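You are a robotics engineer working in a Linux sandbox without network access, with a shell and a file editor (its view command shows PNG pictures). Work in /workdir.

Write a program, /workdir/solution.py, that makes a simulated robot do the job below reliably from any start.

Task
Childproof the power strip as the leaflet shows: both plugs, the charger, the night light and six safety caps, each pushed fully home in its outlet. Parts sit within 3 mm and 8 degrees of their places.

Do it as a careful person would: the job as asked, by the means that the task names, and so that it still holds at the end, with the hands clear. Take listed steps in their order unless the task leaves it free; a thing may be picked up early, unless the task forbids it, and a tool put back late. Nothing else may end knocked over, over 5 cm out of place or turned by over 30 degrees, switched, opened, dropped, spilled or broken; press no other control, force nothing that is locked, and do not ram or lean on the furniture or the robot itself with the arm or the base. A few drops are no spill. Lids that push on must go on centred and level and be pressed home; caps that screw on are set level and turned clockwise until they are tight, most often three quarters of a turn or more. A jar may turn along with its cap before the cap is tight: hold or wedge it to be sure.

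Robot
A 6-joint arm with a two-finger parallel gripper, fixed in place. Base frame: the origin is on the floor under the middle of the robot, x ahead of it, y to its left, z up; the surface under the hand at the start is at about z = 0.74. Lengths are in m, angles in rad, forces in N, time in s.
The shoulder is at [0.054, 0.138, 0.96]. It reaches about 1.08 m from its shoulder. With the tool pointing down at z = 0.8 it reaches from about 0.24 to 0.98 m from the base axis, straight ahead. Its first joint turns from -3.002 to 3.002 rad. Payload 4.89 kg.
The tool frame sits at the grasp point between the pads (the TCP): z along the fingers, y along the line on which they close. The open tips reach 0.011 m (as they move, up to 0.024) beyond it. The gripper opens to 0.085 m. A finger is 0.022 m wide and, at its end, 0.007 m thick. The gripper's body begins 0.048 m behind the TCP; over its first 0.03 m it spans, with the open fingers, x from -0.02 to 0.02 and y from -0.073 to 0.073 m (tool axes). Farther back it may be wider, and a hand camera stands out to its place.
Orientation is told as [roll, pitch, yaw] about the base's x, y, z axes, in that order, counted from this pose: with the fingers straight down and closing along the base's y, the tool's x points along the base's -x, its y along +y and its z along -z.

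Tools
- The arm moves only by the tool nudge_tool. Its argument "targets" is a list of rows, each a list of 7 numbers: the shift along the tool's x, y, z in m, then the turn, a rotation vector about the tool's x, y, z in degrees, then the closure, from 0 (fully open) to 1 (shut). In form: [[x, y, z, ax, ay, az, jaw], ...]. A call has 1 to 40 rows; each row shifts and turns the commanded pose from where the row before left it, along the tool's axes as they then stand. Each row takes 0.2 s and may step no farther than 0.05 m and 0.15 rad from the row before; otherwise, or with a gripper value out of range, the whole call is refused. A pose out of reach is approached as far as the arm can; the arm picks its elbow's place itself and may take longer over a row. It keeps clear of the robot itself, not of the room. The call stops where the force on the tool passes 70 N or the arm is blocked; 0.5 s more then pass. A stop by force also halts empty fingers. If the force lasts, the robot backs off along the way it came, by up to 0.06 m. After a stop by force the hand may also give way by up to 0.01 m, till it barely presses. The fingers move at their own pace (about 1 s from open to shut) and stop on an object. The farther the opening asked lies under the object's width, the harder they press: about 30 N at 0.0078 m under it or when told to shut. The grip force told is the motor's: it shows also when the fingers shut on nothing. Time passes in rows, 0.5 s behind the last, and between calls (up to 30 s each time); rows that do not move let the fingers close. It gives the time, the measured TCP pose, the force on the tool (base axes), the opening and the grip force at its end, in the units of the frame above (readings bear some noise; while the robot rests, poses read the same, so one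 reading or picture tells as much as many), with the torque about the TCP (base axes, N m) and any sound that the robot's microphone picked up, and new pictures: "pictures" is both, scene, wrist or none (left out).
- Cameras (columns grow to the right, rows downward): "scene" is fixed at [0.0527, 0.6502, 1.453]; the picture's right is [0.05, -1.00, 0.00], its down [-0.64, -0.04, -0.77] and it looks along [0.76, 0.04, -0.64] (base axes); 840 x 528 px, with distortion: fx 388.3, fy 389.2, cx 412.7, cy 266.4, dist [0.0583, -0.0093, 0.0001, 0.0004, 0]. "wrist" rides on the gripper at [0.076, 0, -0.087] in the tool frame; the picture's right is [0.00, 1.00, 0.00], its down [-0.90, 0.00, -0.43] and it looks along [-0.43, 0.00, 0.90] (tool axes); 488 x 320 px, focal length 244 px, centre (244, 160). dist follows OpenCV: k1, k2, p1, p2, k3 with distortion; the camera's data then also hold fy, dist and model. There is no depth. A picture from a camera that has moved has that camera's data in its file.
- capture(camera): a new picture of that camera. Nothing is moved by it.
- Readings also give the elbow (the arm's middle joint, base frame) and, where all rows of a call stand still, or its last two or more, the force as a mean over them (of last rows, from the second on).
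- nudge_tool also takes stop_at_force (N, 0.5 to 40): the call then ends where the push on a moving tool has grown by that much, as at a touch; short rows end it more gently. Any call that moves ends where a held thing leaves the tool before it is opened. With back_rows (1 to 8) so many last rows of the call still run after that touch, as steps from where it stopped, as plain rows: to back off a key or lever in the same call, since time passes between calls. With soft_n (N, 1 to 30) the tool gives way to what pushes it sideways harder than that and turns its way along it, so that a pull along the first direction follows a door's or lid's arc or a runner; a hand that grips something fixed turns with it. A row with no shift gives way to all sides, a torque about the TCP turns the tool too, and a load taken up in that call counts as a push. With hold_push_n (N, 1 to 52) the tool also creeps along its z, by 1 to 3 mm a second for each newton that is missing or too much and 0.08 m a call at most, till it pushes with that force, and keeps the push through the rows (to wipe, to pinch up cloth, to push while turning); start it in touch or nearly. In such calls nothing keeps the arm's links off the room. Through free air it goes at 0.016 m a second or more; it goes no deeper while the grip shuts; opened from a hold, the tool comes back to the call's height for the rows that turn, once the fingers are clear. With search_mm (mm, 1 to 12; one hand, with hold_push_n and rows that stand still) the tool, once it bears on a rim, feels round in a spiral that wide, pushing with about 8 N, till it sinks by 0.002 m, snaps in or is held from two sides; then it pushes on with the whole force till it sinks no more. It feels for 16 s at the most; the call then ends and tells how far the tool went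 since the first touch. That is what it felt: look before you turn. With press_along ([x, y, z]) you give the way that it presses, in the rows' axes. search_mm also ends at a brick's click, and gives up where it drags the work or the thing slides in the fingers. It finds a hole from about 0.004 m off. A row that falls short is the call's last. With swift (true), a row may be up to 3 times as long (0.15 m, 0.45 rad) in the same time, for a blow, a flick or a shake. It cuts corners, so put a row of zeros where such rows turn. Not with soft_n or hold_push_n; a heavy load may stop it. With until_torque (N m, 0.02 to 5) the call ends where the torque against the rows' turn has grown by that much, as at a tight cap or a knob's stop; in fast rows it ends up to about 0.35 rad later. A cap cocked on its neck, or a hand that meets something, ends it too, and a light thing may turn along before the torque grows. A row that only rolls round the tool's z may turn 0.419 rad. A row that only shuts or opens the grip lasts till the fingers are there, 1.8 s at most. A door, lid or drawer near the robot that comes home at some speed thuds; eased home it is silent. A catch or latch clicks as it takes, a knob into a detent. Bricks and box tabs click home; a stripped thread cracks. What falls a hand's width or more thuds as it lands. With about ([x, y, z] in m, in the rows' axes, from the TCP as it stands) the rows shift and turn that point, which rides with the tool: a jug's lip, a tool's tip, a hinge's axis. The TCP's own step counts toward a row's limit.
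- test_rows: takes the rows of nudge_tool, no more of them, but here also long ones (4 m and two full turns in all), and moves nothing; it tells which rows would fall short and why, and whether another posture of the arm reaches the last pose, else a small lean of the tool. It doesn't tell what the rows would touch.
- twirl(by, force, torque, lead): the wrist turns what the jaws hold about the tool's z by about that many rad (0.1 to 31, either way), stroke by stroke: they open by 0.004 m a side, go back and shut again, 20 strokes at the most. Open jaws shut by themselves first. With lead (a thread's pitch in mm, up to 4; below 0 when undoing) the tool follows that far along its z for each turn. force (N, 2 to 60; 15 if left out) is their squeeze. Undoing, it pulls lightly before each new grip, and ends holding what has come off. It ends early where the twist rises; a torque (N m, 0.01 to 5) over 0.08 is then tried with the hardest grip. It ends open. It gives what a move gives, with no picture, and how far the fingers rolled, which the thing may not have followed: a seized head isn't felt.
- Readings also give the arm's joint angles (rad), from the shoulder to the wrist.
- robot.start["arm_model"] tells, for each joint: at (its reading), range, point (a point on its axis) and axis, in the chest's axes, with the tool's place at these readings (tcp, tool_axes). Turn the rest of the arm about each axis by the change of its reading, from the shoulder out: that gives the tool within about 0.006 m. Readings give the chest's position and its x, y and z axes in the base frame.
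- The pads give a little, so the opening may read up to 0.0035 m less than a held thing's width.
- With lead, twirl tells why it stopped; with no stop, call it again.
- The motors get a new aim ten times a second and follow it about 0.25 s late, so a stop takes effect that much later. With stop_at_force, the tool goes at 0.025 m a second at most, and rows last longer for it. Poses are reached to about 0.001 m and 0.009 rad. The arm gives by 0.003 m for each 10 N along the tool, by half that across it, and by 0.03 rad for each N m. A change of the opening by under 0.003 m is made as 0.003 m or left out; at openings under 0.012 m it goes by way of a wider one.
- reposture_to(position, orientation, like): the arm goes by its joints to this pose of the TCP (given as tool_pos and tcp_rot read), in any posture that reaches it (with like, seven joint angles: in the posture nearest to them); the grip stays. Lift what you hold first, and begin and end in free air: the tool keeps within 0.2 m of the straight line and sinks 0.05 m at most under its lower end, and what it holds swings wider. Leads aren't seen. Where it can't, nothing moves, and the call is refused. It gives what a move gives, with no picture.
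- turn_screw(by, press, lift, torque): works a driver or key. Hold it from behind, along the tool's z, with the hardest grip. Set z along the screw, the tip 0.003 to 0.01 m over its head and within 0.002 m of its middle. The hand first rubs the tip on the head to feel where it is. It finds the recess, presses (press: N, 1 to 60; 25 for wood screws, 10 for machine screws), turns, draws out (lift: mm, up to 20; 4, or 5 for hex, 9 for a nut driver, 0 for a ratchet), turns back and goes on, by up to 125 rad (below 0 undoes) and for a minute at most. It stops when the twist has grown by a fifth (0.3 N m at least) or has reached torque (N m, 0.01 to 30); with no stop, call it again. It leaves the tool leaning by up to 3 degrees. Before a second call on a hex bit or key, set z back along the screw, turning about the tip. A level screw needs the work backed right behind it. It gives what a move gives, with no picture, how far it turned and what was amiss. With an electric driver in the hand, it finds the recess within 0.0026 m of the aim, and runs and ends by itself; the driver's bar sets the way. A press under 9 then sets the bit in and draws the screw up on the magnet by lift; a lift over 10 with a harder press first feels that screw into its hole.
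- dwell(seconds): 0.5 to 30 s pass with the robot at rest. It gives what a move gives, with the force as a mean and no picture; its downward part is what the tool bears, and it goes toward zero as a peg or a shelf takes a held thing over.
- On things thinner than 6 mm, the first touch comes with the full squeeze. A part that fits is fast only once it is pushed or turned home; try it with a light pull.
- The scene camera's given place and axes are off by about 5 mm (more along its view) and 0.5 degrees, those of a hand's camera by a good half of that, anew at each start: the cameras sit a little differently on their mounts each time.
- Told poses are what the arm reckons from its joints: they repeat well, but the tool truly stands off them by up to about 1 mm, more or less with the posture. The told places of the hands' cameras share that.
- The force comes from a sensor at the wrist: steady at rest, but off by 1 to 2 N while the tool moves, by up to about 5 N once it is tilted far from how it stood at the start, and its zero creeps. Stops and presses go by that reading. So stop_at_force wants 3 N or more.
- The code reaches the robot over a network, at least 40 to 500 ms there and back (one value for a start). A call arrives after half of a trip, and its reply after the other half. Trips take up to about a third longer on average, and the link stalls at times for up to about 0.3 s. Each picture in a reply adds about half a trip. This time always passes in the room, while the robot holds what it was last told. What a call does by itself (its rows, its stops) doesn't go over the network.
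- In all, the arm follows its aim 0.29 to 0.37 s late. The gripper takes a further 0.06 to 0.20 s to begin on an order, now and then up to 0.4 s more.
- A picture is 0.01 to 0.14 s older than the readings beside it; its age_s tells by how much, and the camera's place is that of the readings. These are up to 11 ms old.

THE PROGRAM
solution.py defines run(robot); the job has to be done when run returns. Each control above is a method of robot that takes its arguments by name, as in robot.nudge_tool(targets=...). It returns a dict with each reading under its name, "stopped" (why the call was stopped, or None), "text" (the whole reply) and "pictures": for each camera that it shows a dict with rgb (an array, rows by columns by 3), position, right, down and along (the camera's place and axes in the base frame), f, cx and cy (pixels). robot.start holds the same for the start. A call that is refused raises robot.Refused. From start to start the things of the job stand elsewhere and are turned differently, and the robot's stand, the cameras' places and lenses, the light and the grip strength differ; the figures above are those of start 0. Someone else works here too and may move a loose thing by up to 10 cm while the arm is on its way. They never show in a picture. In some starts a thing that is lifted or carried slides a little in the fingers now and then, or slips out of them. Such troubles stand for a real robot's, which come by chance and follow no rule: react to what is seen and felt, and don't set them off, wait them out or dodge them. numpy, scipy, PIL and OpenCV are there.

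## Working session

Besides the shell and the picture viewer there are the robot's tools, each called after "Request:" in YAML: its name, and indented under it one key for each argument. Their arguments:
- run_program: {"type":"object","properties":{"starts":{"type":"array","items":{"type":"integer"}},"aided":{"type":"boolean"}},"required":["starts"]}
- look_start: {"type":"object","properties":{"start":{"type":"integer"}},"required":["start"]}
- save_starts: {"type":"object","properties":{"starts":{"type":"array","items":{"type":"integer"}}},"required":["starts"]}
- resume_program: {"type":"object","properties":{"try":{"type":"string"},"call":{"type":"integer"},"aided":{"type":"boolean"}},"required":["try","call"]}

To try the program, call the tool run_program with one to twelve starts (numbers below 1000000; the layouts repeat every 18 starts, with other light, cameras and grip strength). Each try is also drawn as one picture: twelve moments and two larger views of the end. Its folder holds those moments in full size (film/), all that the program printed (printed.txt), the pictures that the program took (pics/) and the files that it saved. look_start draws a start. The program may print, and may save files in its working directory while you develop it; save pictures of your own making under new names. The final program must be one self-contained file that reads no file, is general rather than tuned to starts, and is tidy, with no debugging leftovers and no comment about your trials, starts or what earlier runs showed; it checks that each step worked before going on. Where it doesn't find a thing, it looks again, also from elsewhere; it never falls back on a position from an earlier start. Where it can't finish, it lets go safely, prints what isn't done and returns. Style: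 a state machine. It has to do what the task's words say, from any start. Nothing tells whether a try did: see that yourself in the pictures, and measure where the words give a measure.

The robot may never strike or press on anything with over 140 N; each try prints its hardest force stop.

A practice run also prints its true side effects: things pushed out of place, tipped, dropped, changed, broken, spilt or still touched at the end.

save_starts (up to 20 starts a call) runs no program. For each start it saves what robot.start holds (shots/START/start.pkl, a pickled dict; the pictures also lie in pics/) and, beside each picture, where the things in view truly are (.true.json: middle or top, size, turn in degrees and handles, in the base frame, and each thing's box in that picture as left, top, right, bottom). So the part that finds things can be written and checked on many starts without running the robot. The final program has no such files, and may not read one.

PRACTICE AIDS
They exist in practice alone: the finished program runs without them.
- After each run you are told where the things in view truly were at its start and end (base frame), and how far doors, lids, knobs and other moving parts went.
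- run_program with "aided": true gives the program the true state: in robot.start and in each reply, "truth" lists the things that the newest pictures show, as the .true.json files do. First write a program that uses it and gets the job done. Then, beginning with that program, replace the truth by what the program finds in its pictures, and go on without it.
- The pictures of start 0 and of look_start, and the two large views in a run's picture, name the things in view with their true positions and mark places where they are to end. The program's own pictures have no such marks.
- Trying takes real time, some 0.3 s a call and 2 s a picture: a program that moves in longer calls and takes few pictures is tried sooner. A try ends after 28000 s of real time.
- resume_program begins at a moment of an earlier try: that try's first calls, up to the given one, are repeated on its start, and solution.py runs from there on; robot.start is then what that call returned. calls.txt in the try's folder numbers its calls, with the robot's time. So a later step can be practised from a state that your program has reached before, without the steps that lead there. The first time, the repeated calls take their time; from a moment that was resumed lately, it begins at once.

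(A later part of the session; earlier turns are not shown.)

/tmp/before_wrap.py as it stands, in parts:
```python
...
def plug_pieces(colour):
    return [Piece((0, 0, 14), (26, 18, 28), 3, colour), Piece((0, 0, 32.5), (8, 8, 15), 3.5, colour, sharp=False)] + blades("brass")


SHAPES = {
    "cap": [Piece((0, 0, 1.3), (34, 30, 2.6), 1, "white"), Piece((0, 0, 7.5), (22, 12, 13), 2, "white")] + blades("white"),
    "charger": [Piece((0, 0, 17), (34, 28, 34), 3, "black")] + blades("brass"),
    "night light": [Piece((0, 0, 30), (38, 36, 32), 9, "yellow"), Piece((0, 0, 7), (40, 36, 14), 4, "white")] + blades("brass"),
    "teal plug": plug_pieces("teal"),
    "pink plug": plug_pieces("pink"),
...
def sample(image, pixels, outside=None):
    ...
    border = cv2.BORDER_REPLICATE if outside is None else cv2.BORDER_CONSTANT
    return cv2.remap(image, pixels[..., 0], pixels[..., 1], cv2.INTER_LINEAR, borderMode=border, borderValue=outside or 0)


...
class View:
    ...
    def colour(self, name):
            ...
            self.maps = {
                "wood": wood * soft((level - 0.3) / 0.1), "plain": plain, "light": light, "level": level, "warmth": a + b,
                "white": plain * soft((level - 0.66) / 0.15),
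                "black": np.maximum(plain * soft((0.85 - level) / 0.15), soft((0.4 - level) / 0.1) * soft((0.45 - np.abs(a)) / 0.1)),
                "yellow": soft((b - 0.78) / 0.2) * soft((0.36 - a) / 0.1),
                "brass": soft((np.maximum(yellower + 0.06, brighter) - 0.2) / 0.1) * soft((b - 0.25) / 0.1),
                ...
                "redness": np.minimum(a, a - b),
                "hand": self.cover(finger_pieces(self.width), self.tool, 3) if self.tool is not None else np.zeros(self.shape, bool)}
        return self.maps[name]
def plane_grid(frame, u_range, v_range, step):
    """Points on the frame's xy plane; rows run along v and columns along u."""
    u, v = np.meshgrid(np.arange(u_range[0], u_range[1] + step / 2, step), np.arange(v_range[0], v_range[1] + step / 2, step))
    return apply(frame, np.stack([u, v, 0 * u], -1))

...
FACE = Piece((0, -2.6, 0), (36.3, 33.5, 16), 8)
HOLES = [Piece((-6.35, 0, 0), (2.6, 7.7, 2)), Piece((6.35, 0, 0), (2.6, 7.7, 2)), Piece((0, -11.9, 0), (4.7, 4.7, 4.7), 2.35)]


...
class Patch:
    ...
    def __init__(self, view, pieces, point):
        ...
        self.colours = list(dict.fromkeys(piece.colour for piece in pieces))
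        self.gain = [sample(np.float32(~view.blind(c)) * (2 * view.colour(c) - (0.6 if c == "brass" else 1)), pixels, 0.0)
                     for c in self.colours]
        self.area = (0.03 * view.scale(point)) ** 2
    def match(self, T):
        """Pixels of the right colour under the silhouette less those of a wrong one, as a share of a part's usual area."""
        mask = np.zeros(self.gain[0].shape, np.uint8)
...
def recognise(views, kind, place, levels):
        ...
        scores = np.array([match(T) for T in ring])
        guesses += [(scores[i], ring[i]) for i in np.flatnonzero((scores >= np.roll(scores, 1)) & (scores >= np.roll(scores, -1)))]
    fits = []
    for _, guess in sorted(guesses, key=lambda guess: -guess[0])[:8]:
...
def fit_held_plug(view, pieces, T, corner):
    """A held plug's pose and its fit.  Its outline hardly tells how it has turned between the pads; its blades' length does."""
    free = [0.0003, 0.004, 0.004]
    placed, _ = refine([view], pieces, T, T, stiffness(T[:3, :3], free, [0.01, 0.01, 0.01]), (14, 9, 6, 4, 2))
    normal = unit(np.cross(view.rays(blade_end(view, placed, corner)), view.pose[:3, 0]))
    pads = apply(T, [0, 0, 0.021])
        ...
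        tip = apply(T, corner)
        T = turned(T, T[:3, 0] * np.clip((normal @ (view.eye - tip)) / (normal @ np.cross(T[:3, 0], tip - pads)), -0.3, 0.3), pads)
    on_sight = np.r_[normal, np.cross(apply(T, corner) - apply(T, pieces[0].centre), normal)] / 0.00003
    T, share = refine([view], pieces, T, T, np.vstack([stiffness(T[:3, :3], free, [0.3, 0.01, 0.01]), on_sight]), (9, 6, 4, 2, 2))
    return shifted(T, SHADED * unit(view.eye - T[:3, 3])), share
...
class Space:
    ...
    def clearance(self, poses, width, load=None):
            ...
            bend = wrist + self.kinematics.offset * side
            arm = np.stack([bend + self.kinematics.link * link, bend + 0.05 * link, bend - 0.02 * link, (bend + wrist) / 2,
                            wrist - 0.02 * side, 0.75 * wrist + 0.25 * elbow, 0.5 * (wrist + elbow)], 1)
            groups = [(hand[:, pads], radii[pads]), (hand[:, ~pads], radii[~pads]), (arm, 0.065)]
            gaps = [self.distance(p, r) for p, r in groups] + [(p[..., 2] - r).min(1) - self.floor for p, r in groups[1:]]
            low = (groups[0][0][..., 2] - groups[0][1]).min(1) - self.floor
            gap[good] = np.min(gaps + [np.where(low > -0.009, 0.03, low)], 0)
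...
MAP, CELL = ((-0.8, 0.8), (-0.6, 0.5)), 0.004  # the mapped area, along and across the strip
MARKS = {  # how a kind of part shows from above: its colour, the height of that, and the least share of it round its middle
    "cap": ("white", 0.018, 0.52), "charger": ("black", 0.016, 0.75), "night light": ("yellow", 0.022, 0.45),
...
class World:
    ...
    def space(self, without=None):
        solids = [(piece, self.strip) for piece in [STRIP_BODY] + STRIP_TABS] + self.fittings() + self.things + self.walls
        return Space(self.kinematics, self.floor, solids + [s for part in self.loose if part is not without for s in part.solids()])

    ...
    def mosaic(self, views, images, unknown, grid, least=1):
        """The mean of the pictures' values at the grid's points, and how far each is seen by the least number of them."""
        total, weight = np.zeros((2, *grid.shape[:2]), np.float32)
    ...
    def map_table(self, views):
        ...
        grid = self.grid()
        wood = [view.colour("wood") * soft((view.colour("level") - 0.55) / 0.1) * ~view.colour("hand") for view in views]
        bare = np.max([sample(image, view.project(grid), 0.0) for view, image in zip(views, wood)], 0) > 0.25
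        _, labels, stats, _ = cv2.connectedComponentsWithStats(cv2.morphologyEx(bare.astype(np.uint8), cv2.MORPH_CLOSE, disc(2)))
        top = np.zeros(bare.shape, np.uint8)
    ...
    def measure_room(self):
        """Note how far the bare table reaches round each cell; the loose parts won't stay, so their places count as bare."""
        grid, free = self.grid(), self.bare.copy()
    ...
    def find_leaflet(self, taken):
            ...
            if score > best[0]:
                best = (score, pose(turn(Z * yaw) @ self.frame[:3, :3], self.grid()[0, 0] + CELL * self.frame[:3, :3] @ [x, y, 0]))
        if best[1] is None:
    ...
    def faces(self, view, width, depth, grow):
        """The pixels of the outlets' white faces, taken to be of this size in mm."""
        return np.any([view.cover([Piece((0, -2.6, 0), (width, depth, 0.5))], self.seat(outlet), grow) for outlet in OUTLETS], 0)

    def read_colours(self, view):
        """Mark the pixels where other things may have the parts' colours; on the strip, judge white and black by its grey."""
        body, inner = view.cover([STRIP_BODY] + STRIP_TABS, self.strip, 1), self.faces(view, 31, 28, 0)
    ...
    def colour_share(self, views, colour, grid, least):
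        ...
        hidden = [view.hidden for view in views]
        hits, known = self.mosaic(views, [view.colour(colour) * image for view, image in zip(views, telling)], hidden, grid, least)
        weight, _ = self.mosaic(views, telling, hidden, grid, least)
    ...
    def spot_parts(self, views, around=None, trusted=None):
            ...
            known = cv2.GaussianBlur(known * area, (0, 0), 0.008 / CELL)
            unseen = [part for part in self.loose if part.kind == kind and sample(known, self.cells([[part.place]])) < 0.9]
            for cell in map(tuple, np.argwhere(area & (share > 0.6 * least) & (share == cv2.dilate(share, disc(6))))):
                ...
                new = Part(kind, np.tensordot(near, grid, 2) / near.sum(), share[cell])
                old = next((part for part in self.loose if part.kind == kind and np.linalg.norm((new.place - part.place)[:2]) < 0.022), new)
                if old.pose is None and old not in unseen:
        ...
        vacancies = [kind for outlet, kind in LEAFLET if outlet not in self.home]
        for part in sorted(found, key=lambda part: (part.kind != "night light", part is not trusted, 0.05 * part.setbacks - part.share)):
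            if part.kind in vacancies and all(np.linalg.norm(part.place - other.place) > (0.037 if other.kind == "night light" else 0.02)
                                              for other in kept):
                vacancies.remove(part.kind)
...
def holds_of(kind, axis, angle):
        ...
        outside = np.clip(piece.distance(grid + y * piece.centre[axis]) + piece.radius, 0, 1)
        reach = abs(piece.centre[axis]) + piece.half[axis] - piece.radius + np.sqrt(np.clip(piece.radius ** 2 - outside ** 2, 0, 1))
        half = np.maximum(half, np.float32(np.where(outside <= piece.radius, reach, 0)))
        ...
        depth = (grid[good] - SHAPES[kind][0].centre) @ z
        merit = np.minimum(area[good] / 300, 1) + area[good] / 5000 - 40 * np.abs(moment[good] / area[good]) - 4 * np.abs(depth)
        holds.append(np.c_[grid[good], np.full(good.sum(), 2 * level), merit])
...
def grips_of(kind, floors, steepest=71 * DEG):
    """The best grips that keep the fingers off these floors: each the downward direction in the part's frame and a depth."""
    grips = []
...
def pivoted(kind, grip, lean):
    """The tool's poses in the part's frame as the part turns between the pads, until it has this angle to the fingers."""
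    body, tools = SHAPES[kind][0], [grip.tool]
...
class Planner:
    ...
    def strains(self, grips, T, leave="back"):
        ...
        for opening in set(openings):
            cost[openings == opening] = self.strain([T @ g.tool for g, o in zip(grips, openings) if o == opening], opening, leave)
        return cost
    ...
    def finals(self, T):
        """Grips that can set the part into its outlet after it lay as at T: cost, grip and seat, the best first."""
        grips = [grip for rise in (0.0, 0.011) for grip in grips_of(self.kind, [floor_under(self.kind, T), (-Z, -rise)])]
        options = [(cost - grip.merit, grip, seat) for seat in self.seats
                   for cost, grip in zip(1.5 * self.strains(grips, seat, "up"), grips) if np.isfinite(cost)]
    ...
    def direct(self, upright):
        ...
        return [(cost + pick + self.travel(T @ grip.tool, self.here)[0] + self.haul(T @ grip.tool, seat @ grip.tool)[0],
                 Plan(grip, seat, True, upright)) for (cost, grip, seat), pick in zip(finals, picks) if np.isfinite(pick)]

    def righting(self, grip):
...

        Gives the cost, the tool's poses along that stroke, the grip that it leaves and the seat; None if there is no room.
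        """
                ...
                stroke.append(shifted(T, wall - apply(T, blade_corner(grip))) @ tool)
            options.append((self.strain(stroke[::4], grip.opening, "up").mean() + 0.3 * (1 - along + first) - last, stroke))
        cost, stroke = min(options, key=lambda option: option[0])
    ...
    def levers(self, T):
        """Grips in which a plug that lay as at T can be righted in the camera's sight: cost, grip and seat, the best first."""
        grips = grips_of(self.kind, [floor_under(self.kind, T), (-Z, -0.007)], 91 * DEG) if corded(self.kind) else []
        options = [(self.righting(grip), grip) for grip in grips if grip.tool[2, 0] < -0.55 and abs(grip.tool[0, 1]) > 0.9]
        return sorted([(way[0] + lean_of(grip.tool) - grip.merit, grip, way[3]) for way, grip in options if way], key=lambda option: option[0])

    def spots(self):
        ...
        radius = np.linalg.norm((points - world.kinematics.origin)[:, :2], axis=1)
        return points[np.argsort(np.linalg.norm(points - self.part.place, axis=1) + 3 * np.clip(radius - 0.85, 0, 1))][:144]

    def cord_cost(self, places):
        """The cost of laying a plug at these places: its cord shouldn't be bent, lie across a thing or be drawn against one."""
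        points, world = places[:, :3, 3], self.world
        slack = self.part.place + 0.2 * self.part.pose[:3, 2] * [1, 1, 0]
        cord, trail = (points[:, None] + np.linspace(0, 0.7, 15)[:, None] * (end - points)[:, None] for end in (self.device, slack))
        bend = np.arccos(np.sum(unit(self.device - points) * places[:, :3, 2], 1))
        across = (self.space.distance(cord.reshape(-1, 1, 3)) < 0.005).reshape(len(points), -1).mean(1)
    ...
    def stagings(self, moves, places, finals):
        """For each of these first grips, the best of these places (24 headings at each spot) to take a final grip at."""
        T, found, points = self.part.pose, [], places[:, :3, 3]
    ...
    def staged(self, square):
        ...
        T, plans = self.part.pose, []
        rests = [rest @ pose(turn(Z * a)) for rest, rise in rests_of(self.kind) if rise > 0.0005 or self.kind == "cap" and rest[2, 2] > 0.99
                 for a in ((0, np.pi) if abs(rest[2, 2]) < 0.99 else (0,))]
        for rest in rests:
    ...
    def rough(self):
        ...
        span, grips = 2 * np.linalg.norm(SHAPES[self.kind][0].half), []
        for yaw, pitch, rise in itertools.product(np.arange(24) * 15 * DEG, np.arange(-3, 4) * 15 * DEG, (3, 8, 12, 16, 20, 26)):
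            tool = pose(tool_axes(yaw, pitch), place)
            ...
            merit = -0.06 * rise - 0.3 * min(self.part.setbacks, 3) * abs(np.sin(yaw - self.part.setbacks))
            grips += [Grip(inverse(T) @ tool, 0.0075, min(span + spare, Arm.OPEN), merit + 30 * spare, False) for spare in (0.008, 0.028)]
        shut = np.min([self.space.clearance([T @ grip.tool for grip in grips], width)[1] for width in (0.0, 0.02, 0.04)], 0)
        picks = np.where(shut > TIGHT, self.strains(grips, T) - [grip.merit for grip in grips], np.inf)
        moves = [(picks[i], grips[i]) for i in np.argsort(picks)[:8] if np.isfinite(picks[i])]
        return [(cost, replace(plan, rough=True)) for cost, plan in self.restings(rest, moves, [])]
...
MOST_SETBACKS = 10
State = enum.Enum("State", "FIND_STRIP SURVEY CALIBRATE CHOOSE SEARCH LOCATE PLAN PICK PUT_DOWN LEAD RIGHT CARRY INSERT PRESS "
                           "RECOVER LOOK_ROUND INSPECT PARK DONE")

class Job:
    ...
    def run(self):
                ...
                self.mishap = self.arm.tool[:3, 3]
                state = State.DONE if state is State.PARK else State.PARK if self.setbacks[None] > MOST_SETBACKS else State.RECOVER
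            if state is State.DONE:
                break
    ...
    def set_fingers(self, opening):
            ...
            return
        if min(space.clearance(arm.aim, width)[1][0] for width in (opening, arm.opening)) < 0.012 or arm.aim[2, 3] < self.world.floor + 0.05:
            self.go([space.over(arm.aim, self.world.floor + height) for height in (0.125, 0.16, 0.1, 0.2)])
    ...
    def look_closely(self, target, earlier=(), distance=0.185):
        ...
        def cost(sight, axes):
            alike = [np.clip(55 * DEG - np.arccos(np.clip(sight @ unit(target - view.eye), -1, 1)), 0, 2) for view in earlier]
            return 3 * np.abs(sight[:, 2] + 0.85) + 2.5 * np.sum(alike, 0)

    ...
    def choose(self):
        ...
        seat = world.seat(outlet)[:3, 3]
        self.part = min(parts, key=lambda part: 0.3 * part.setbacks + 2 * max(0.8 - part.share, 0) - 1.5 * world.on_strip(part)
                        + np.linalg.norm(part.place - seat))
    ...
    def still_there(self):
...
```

```bash
cd /workdir; cat dev/sub.py; rm -rf /tmp/src_038; cp -r src /tmp/src_038; cat > /tmp/wrap.py <<'EOF'
exec(open('/workdir/dev/sub.py').read())
c='c_shapes.py'
sub(c,'''    return [Piece((0, 0, 14), (26, 18, 28), 3, colour), Piece((0, 0, 32.5), (8, 8, 15), 3.5, colour, sharp=False)] + blades("brass")''',
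'''    return [Piece((0, 0, 14), (26, 18, 28), 3, colour),
            Piece((0, 0, 32.5), (8, 8, 15), 3.5, colour, sharp=False)] + blades("brass")''')
sub(c,'''    "cap": [Piece((0, 0, 1.3), (34, 30, 2.6), 1, "white"), Piece((0, 0, 7.5), (22, 12, 13), 2, "white")] + blades("white"),''',
'''    "cap": [Piece((0, 0, 1.3), (34, 30, 2.6), 1, "white"),
            Piece((0, 0, 7.5), (22, 12, 13), 2, "white")] + blades("white"),''')
sub(c,'''    "night light": [Piece((0, 0, 30), (38, 36, 32), 9, "yellow"), Piece((0, 0, 7), (40, 36, 14), 4, "white")] + blades("brass"),''',
'''    "night light": [Piece((0, 0, 30), (38, 36, 32), 9, "yellow"),
                    Piece((0, 0, 7), (40, 36, 14), 4, "white")] + blades("brass"),''')
c='d_view.py'
sub(c,'''cv2.INTER_LINEAR, borderMode=border, borderValue=outside or 0)''','''cv2.INTER_LINEAR,
                     borderMode=border, borderValue=outside or 0)''')
sub(c,'''"wood": wood * soft((level - 0.3) / 0.1), "plain": plain, "light": light, "level": level, "warmth": a + b,''',
'''"wood": wood * soft((level - 0.3) / 0.1),
                "plain": plain, "light": light, "level": level, "warmth": a + b,''')
sub(c,'''soft((0.85 - level) / 0.15), soft((0.4 - level)''','''soft((0.85 - level) / 0.15),
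                                    soft((0.4 - level)''')
sub(c,'''"hand": self.cover(finger_pieces(self.width), self.tool, 3) if self.tool is not None else np.zeros(self.shape, bool)}''',
'''"hand": (self.cover(finger_pieces(self.width), self.tool, 3) if self.tool is not None
                         else np.zeros(self.shape, bool))}''')
sub(c,'''u_range[1] + step / 2, step), np.arange(v_range[0]''','''u_range[1] + step / 2, step),
                       np.arange(v_range[0]''')
sub(c,'''(2.6, 7.7, 2)), Piece((0, -11.9, 0)''','''(2.6, 7.7, 2)),
         Piece((0, -11.9, 0)''')
c='e_fit.py'
sub(c,'''        self.gain = [sample(np.float32(~view.blind(c)) * (2 * view.colour(c) - (0.6 if c == "brass" else 1)), pixels, 0.0)
                     for c in self.colours]''','''        self.gain = [sample(np.float32(~view.blind(c)) * (2 * view.colour(c) - (0.6 if c == "brass" else 1)),
                            pixels, 0.0) for c in self.colours]''')
sub(c,'''"""Pixels of the right colour under the silhouette less those of a wrong one, as a share of a part's usual area."""''',
'''"""Pixels of the right colour under the silhouette less those of a wrong one, as a share of a part's area."""''')
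sub(c,'''        guesses += [(scores[i], ring[i]) for i in np.flatnonzero(''','''        guesses += [(scores[i], ring[i])
                    for i in np.flatnonzero(''')
sub(c,'''    """A held plug's pose and its fit.  Its outline hardly tells how it has turned between the pads; its blades' length does."""''',
'''    """A held plug's pose and its fit.

    Its outline hardly tells how it has turned between the pads; its blades' length does.
    """''')
sub(c,'''        T = turned(T, T[:3, 0] * np.clip((normal @ (view.eye - tip)) / (normal @ np.cross(T[:3, 0], tip - pads)), -0.3, 0.3), pads)''',
'''        angle = (normal @ (view.eye - tip)) / (normal @ np.cross(T[:3, 0], tip - pads))
        T = turned(T, T[:3, 0] * np.clip(angle, -0.3, 0.3), pads)''')
sub(c,'''    T, share = refine([view], pieces, T, T, np.vstack([stiffness(T[:3, :3], free, [0.3, 0.01, 0.01]), on_sight]), (9, 6, 4, 2, 2))''',
'''    K = np.vstack([stiffness(T[:3, :3], free, [0.3, 0.01, 0.01]), on_sight])
    T, share = refine([view], pieces, T, T, K, (9, 6, 4, 2, 2))''')
c='g_space.py'
sub(c,'''bend - 0.02 * link, (bend + wrist) / 2,
                            wrist - 0.02 * side, 0.75 * wrist + 0.25 * elbow, 0.5 * (wrist + elbow)], 1)''',
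'''bend - 0.02 * link,
                            (bend + wrist) / 2, wrist - 0.02 * side,
                            0.75 * wrist + 0.25 * elbow, 0.5 * (wrist + elbow)], 1)''')
sub(c,'''            gaps = [self.distance(p, r) for p, r in groups] + [(p[..., 2] - r).min(1) - self.floor for p, r in groups[1:]]''',
'''            gaps = [self.distance(p, r) for p, r in groups]
            gaps += [(p[..., 2] - r).min(1) - self.floor for p, r in groups[1:]]''')
c='h_world.py'
sub(c,'''MARKS = {  # how a kind of part shows from above: its colour, the height of that, and the least share of it round its middle''',
'''# How a kind of part shows from above: its colour, the height of that, and the least share of it round its middle.
MARKS = {''')
sub(c,'''        solids = [(piece, self.strip) for piece in [STRIP_BODY] + STRIP_TABS] + self.fittings() + self.things + self.walls
        return Space(self.kinematics, self.floor, solids + [s for part in self.loose if part is not without for s in part.solids()])''',
'''        strip = [(piece, self.strip) for piece in [STRIP_BODY] + STRIP_TABS]
        parts = [solid for part in self.loose if part is not without for solid in part.solids()]
        return Space(self.kinematics, self.floor, strip + self.fittings() + self.things + self.walls + parts)''')
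sub(c,'''"""The mean of the pictures' values at the grid's points, and how far each is seen by the least number of them."""''',
'''"""The mean of the pictures' values at the grid's points, and how far each is seen by enough of them."""''')
sub(c,'''* ~view.colour("hand") for view in views]
        bare''','''* ~view.colour("hand")
                for view in views]
        bare''')
sub(c,'''        _, labels, stats, _ = cv2.connectedComponentsWithStats(cv2.morphologyEx(bare.astype(np.uint8), cv2.MORPH_CLOSE, disc(2)))''',
'''        closed = cv2.morphologyEx(bare.astype(np.uint8), cv2.MORPH_CLOSE, disc(2))
        _, labels, stats, _ = cv2.connectedComponentsWithStats(closed)''')
sub(c,'''"""Note how far the bare table reaches round each cell; the loose parts won't stay, so their places count as bare."""''',
'''"""Note how far the bare table reaches round each cell; the places of the loose parts count as bare."""''')
sub(c,'''                best = (score, pose(turn(Z * yaw) @ self.frame[:3, :3], self.grid()[0, 0] + CELL * self.frame[:3, :3] @ [x, y, 0]))''',
'''                foot = self.grid()[0, 0] + CELL * self.frame[:3, :3] @ [x, y, 0]
                best = (score, pose(turn(Z * yaw) @ self.frame[:3, :3], foot))''')
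sub(c,'''        return np.any([view.cover([Piece((0, -2.6, 0), (width, depth, 0.5))], self.seat(outlet), grow) for outlet in OUTLETS], 0)''',
'''        face = Piece((0, -2.6, 0), (width, depth, 0.5))
        return np.any([view.cover([face], self.seat(outlet), grow) for outlet in OUTLETS], 0)''')
sub(c,'''        """Mark the pixels where other things may have the parts' colours; on the strip, judge white and black by its grey."""''',
'''        """Mark the pixels where other things may have the parts' colours.

        On the strip, white and black are judged against its own grey.
        """''')
sub(c,'''        hits, known = self.mosaic(views, [view.colour(colour) * image for view, image in zip(views, telling)], hidden, grid, least)''',
'''        coloured = [view.colour(colour) * image for view, image in zip(views, telling)]
        hits, known = self.mosaic(views, coloured, hidden, grid, least)''')
sub(c,'''            unseen = [part for part in self.loose if part.kind == kind and sample(known, self.cells([[part.place]])) < 0.9]''',
'''            listed = [part for part in self.loose if part.kind == kind]
            unseen = [part for part in listed if sample(known, self.cells([[part.place]])) < 0.9]''')
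sub(c,'''old = next((part for part in self.loose if part.kind == kind and np.linalg.norm(''','''old = next((part for part in listed if np.linalg.norm(''')
sub(c,'''        for part in sorted(found, key=lambda part: (part.kind != "night light", part is not trusted, 0.05 * part.setbacks - part.share)):
            if part.kind in vacancies and all(np.linalg.norm(part.place - other.place) > (0.037 if other.kind == "night light" else 0.02)
                                              for other in kept):''',
'''        found.sort(key=lambda part: (part.kind != "night light", part is not trusted,
                                     0.05 * part.setbacks - part.share))
        for part in found:
            distinct = all(np.linalg.norm(part.place - other.place) > (0.037 if other.kind == "night light" else 0.02)
                           for other in kept)
            if distinct and part.kind in vacancies:''')
c='i_grips.py'
sub(c,'''        reach = abs(piece.centre[axis]) + piece.half[axis] - piece.radius + np.sqrt(np.clip(piece.radius ** 2 - outside ** 2, 0, 1))''',
'''        bulge = np.sqrt(np.clip(piece.radius ** 2 - outside ** 2, 0, 1))
        reach = abs(piece.centre[axis]) + piece.half[axis] - piece.radius + bulge''')
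sub(c,'''        merit = np.minimum(area[good] / 300, 1) + area[good] / 5000 - 40 * np.abs(moment[good] / area[good]) - 4 * np.abs(depth)''',
'''        area, moment = area[good], moment[good]
        merit = np.minimum(area / 300, 1) + area / 5000 - 40 * np.abs(moment / area) - 4 * np.abs(depth)''')
sub(c,'''"""The best grips that keep the fingers off these floors: each the downward direction in the part's frame and a depth."""''',
'''"""The best grips that keep the fingers off these floors, each a direction in the part's frame and a depth."""''')
sub(c,'''"""The tool's poses in the part's frame as the part turns between the pads, until it has this angle to the fingers."""''',
'''"""The tool's poses in the part's frame as the part turns between the pads to this angle to the fingers."""''')
sub(c,'''            cost[openings == opening] = self.strain([T @ g.tool for g, o in zip(grips, openings) if o == opening], opening, leave)''',
'''            tools = [T @ grip.tool for grip, own in zip(grips, openings) if own == opening]
            cost[openings == opening] = self.strain(tools, opening, leave)''')
sub(c,'''        grips = [grip for rise in (0.0, 0.011) for grip in grips_of(''','''        grips = [grip for rise in (0.0, 0.011)
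                 for grip in grips_of(''')
sub(c,'''                 Plan(grip, seat, True, upright)) for (cost''','''                 Plan(grip, seat, True, upright))
                for (cost''')
sub(c,'''Gives the cost, the tool's poses along that stroke, the grip that it leaves and the seat; None if there is no room.''',
'''Gives the cost, the tool's poses along that stroke, the grip that it leaves and the seat; None without room.''')
sub(c,'''            options.append((self.strain(stroke[::4], grip.opening, "up").mean() + 0.3 * (1 - along + first) - last, stroke))''',
'''            strain = self.strain(stroke[::4], grip.opening, "up").mean()
            options.append((strain + 0.3 * (1 - along + first) - last, stroke))''')
sub(c,'''"""Grips in which a plug that lay as at T can be righted in the camera's sight: cost, grip and seat, the best first."""''',
'''"""Like finals, but grips in which a plug that lay as at T can be righted in the camera's sight."""''')
sub(c,'''        options = [(self.righting(grip), grip) for grip in grips if grip.tool[2, 0] < -0.55 and abs(grip.tool[0, 1]) > 0.9]
        return sorted([(way[0] + lean_of(grip.tool) - grip.merit, grip, way[3]) for way, grip in options if way], key=lambda option: option[0])''',
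'''        ways = [(self.righting(grip), grip) for grip in grips if grip.tool[2, 0] < -0.55 and abs(grip.tool[0, 1]) > 0.9]
        options = [(way[0] + lean_of(grip.tool) - grip.merit, grip, way[3]) for way, grip in ways if way]
        return sorted(options, key=lambda option: option[0])''')
sub(c,'''        return points[np.argsort(np.linalg.norm(points - self.part.place, axis=1) + 3 * np.clip(radius - 0.85, 0, 1))][:144]''',
'''        cost = np.linalg.norm(points - self.part.place, axis=1) + 3 * np.clip(radius - 0.85, 0, 1)
        return points[np.argsort(cost)][:144]''')
sub(c,'''"""The cost of laying a plug at these places: its cord shouldn't be bent, lie across a thing or be drawn against one."""''',
'''"""The cost of laying a plug at these places: its cord shouldn't be bent, lie across a thing or drag one."""''')
sub(c,'''* (end - points)[:, None] for end in (self.device, slack))''','''* (end - points)[:, None]
                       for end in (self.device, slack))''')
sub(c,'''"""For each of these first grips, the best of these places (24 headings at each spot) to take a final grip at."""''',
'''"""For each of these first grips, the best of these places (24 headings a spot) to take a final grip at."""''')
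sub(c,'''for rest, rise in rests_of(self.kind) if rise > 0.0005''','''for rest, rise in rests_of(self.kind)
                 if rise > 0.0005''')
sub(c,'''        for yaw, pitch, rise in itertools.product(np.arange(24) * 15 * DEG, np.arange(-3, 4) * 15 * DEG, (3, 8, 12, 16, 20, 26)):''',
'''        yaws, pitches = np.arange(24) * 15 * DEG, np.arange(-3, 4) * 15 * DEG
        for yaw, pitch, rise in itertools.product(yaws, pitches, (3, 8, 12, 16, 20, 26)):''')
sub(c,'''merit + 30 * spare, False) for spare in (0.008, 0.028)]
        shut = np.min([self.space.clearance([T @ grip.tool for grip in grips], width)[1] for width in (0.0, 0.02, 0.04)], 0)''',
'''merit + 30 * spare, False)
                      for spare in (0.008, 0.028)]
        tools = [T @ grip.tool for grip in grips]
        shut = np.min([self.space.clearance(tools, width)[1] for width in (0.0, 0.02, 0.04)], 0)''')
c='k_job.py'
sub(c,'''State = enum.Enum("State", "FIND_STRIP SURVEY CALIBRATE CHOOSE SEARCH LOCATE PLAN PICK PUT_DOWN LEAD RIGHT CARRY INSERT PRESS "
                           "RECOVER LOOK_ROUND INSPECT PARK DONE")''','''State = enum.Enum("State", "FIND_STRIP SURVEY CALIBRATE CHOOSE SEARCH LOCATE PLAN PICK PUT_DOWN LEAD RIGHT CARRY "
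                           "INSERT PRESS RECOVER LOOK_ROUND INSPECT PARK DONE")''')
sub(c,'''                state = State.DONE if state is State.PARK else State.PARK if self.setbacks[None] > MOST_SETBACKS else State.RECOVER
''','''                if state is State.PARK:
                    break
                state = State.PARK if self.setbacks[None] > MOST_SETBACKS else State.RECOVER
''')
sub(c,'''        if min(space.clearance(arm.aim, width)[1][0] for width in (opening, arm.opening)) < 0.012 or arm.aim[2, 3] < self.world.floor + 0.05:''',
'''        gap = min(space.clearance(arm.aim, width)[1][0] for width in (opening, arm.opening))
        if gap < 0.012 or arm.aim[2, 3] < self.world.floor + 0.05:''')
sub(c,'''-1, 1)), 0, 2) for view in earlier]''','''-1, 1)), 0, 2)
                     for view in earlier]''')
sub(c,'''2 * max(0.8 - part.share, 0) - 1.5 * world.on_strip(part)
                        + np.linalg.norm(part.place - seat))''','''2 * max(0.8 - part.share, 0)
                        - 1.5 * world.on_strip(part) + np.linalg.norm(part.place - seat))''')
sub(c,'''        across = np.linalg.norm(np.cross(apply(T, SHAPES[part.kind][0].centre) - part.place, unit(part.place - view.eye)))''',
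'''        shift = apply(T, SHAPES[part.kind][0].centre) - part.place
        across = np.linalg.norm(np.cross(shift, unit(part.place - view.eye)))''')
sub(c,'''        """Take a plug to this place along and across the strip, if the arm gets there; it leans back as far as its reach demands."""''',
'''        """Take a plug to this place along and across the strip, if the arm gets there.

        The hand leans back as far as the reach demands.
        """''')
sub(c,'''            if lean_of(plan.grip.tool) < LEAN + 9 * DEG and np.isfinite(planner.strains([plan.grip], plan.goal, "up")[0]):''',
'''            fits = np.isfinite(planner.strains([plan.grip], plan.goal, "up")[0])
            if fits and lean_of(plan.grip.tool) < LEAN + 9 * DEG:''')
sub(c,'''        cord = view.colour(SHAPES[self.kind][0].colour) * ~view.cover(SHAPES[self.kind], self.arm.tool @ self.arm.hold, 5)''',
'''        pieces = SHAPES[self.kind]
        cord = view.colour(pieces[0].colour) * ~view.cover(pieces, self.arm.tool @ self.arm.hold, 5)''')
sub(c,'''{outlet for outlet in world.home if np.linalg.norm(world.seat(outlet)[:3, 3] - place) < 0.07}''',
'''{outlet for outlet in world.home
                               if np.linalg.norm(world.seat(outlet)[:3, 3] - place) < 0.07}''')
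sub(c,'''"""Feel for the parts that may have been knocked, then look at every outlet and feel for those that don't show there."""''',
'''"""Feel for the parts that may have been knocked, and for those that new pictures don't show in place."""''')
EOF
python3 /tmp/wrap.py; cd src; awk 'length>120{print FILENAME":"FNR":"$0}' *.py; cd ..; ./mk.sh; python3 -m pyflakes solution.py 2>&1 | head
python3 - <<'EOF'
import ast,difflib
a=ast.unparse(ast.parse(open('/tmp/before_wrap.py').read())).splitlines()
b=ast.unparse(ast.parse(open('/workdir/solution.py').read())).splitlines()
n=0
for l in difflib.unified_diff(a,b,lineterm='',n=0):
    if l.startswith(('+','-')) and '"""' not in l: n+=1; print(l[:210])
print(n)
EOF
```

```text
def sub(p,a,b):
    p='/workdir/src/'+p; s=open(p).read(); assert s.count(a)==1,(p,a,s.count(a)); open(p,'w').write(s.replace(a,b))
2010 solution.py
python3.13: No module named pyflakes
--- 
+++ 
+
+    Its outline hardly tells how it has turned between the pads; its blades' length does.
-        T = turned(T, T[:3, 0] * np.clip(normal @ (view.eye - tip) / (normal @ np.cross(T[:3, 0], tip - pads)), -0.3, 0.3), pads)
+        angle = normal @ (view.eye - tip) / (normal @ np.cross(T[:3, 0], tip - pads))
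+        T = turned(T, T[:3, 0] * np.clip(angle, -0.3, 0.3), pads)
-    T, share = refine([view], pieces, T, T, np.vstack([stiffness(T[:3, :3], free, [0.3, 0.01, 0.01]), on_sight]), (9, 6, 4, 2, 2))
+    K = np.vstack([stiffness(T[:3, :3], free, [0.3, 0.01, 0.01]), on_sight])
+    T, share = refine([view], pieces, T, T, K, (9, 6, 4, 2, 2))
-            gaps = [self.distance(p, r) for p, r in groups] + [(p[..., 2] - r).min(1) - self.floor for p, r in groups[1:]]
+            gaps = [self.distance(p, r) for p, r in groups]
+            gaps += [(p[..., 2] - r).min(1) - self.floor for p, r in groups[1:]]
-        solids = [(piece, self.strip) for piece in [STRIP_BODY] + STRIP_TABS] + self.fittings() + self.things + self.walls
-        return Space(self.kinematics, self.floor, solids + [s for part in self.loose if part is not without for s in part.solids()])
+        strip = [(piece, self.strip) for piece in [STRIP_BODY] + STRIP_TABS]
+        parts = [solid for part in self.loose if part is not without for solid in part.solids()]
+        return Space(self.kinematics, self.floor, strip + self.fittings() + self.things + self.walls + parts)
-        _, labels, stats, _ = cv2.connectedComponentsWithStats(cv2.morphologyEx(bare.astype(np.uint8), cv2.MORPH_CLOSE, disc(2)))
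+        closed = cv2.morphologyEx(bare.astype(np.uint8), cv2.MORPH_CLOSE, disc(2))
+        _, labels, stats, _ = cv2.connectedComponentsWithStats(closed)
-                best = (score, pose(turn(Z * yaw) @ self.frame[:3, :3], self.grid()[0, 0] + CELL * self.frame[:3, :3] @ [x, y, 0]))
+                foot = self.grid()[0, 0] + CELL * self.frame[:3, :3] @ [x, y, 0]
+                best = (score, pose(turn(Z * yaw) @ self.frame[:3, :3], foot))
-        return np.any([view.cover([Piece((0, -2.6, 0), (width, depth, 0.5))], self.seat(outlet), grow) for outlet in OUTLETS], 0)
+        face = Piece((0, -2.6, 0), (width, depth, 0.5))
+        return np.any([view.cover([face], self.seat(outlet), grow) for outlet in OUTLETS], 0)
+
+        On the strip, white and black are judged against its own grey.
-        hits, known = self.mosaic(views, [view.colour(colour) * image for view, image in zip(views, telling)], hidden, grid, least)
+        coloured = [view.colour(colour) * image for view, image in zip(views, telling)]
+        hits, known = self.mosaic(views, coloured, hidden, grid, least)
-            unseen = [part for part in self.loose if part.kind == kind and sample(known, self.cells([[part.place]])) < 0.9]
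+            listed = [part for part in self.loose if part.kind == kind]
+            unseen = [part for part in listed if sample(known, self.cells([[part.place]])) < 0.9]
-                old = next((part for part in self.loose if part.kind == kind and np.linalg.norm((new.place - part.place)[:2]) < 0.022), new)
+                old = next((part for part in listed if np.linalg.norm((new.place - part.place)[:2]) < 0.022), new)
-        for part in sorted(found, key=lambda part: (part.kind != 'night light', part is not trusted, 0.05 * part.setbacks - part.share)):
-            if part.kind in vacancies and all((np.linalg.norm(part.place - other.place) > (0.037 if other.kind == 'night light' else 0.02) for other in kept)):
+        found.sort(key=lambda part: (part.kind != 'night light', part is not trusted, 0.05 * part.setbacks - part.share))
+        for part in found:
+            distinct = all((np.linalg.norm(part.place - other.place) > (0.037 if other.kind == 'night light' else 0.02) for other in kept))
+            if distinct and part.kind in vacancies:
-        reach = abs(piece.centre[axis]) + piece.half[axis] - piece.radius + np.sqrt(np.clip(piece.radius ** 2 - outside ** 2, 0, 1))
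+        bulge = np.sqrt(np.clip(piece.radius ** 2 - outside ** 2, 0, 1))
+        reach = abs(piece.centre[axis]) + piece.half[axis] - piece.radius + bulge
-        merit = np.minimum(area[good] / 300, 1) + area[good] / 5000 - 40 * np.abs(moment[good] / area[good]) - 4 * np.abs(depth)
+        area, moment = (area[good], moment[good])
+        merit = np.minimum(area / 300, 1) + area / 5000 - 40 * np.abs(moment / area) - 4 * np.abs(depth)
-            cost[openings == opening] = self.strain([T @ g.tool for g, o in zip(grips, openings) if o == opening], opening, leave)
+            tools = [T @ grip.tool for grip, own in zip(grips, openings) if own == opening]
+            cost[openings == opening] = self.strain(tools, opening, leave)
-        Gives the cost, the tool's poses along that stroke, the grip that it leaves and the seat; None if there is no room.
+        Gives the cost, the tool's poses along that stroke, the grip that it leaves and the seat; None without room.
-            options.append((self.strain(stroke[::4], grip.opening, 'up').mean() + 0.3 * (1 - along + first) - last, stroke))
+            strain = self.strain(stroke[::4], grip.opening, 'up').mean()
+            options.append((strain + 0.3 * (1 - along + first) - last, stroke))
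-        options = [(self.righting(grip), grip) for grip in grips if grip.tool[2, 0] < -0.55 and abs(grip.tool[0, 1]) > 0.9]
-        return sorted([(way[0] + lean_of(grip.tool) - grip.merit, grip, way[3]) for way, grip in options if way], key=lambda option: option[0])
+        ways = [(self.righting(grip), grip) for grip in grips if grip.tool[2, 0] < -0.55 and abs(grip.tool[0, 1]) > 0.9]
+        options = [(way[0] + lean_of(grip.tool) - grip.merit, grip, way[3]) for way, grip in ways if way]
+        return sorted(options, key=lambda option: option[0])
-        return points[np.argsort(np.linalg.norm(points - self.part.place, axis=1) + 3 * np.clip(radius - 0.85, 0, 1))][:144]
+        cost = np.linalg.norm(points - self.part.place, axis=1) + 3 * np.clip(radius - 0.85, 0, 1)
+        return points[np.argsort(cost)][:144]
-        for yaw, pitch, rise in itertools.product(np.arange(24) * 15 * DEG, np.arange(-3, 4) * 15 * DEG, (3, 8, 12, 16, 20, 26)):
+        yaws, pitches = (np.arange(24) * 15 * DEG, np.arange(-3, 4) * 15 * DEG)
+        for yaw, pitch, rise in itertools.product(yaws, pitches, (3, 8, 12, 16, 20, 26)):
-        shut = np.min([self.space.clearance([T @ grip.tool for grip in grips], width)[1] for width in (0.0, 0.02, 0.04)], 0)
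+        tools = [T @ grip.tool for grip in grips]
+        shut = np.min([self.space.clearance(tools, width)[1] for width in (0.0, 0.02, 0.04)], 0)
-                state = State.DONE if state is State.PARK else State.PARK if self.setbacks[None] > MOST_SETBACKS else State.RECOVER
+                if state is State.PARK:
+                    break
+                state = State.PARK if self.setbacks[None] > MOST_SETBACKS else State.RECOVER
-        if min((space.clearance(arm.aim, width)[1][0] for width in (opening, arm.opening))) < 0.012 or arm.aim[2, 3] < self.world.floor + 0.05:
+        gap = min((space.clearance(arm.aim, width)[1][0] for width in (opening, arm.opening)))
+        if gap < 0.012 or arm.aim[2, 3] < self.world.floor + 0.05:
-        across = np.linalg.norm(np.cross(apply(T, SHAPES[part.kind][0].centre) - part.place, unit(part.place - view.eye)))
+        shift = apply(T, SHAPES[part.kind][0].centre) - part.place
+        across = np.linalg.norm(np.cross(shift, unit(part.place - view.eye)))
+
+        The hand leans back as far as the reach demands.
-            if lean_of(plan.grip.tool) < LEAN + 9 * DEG and np.isfinite(planner.strains([plan.grip], plan.goal, 'up')[0]):
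+            fits = np.isfinite(planner.strains([plan.grip], plan.goal, 'up')[0])
+            if fits and lean_of(plan.grip.tool) < LEAN + 9 * DEG:
-        cord = view.colour(SHAPES[self.kind][0].colour) * ~view.cover(SHAPES[self.kind], self.arm.tool @ self.arm.hold, 5)
+        pieces = SHAPES[self.kind]
+        cord = view.colour(pieces[0].colour) * ~view.cover(pieces, self.arm.tool @ self.arm.hold, 5)
89
```

```bash
cd /workdir; cp solution.py /tmp/clean_039.py; md5sum solution.py
```

```text
b4c81f95635280bc6f232b14a628cc17  solution.py
```

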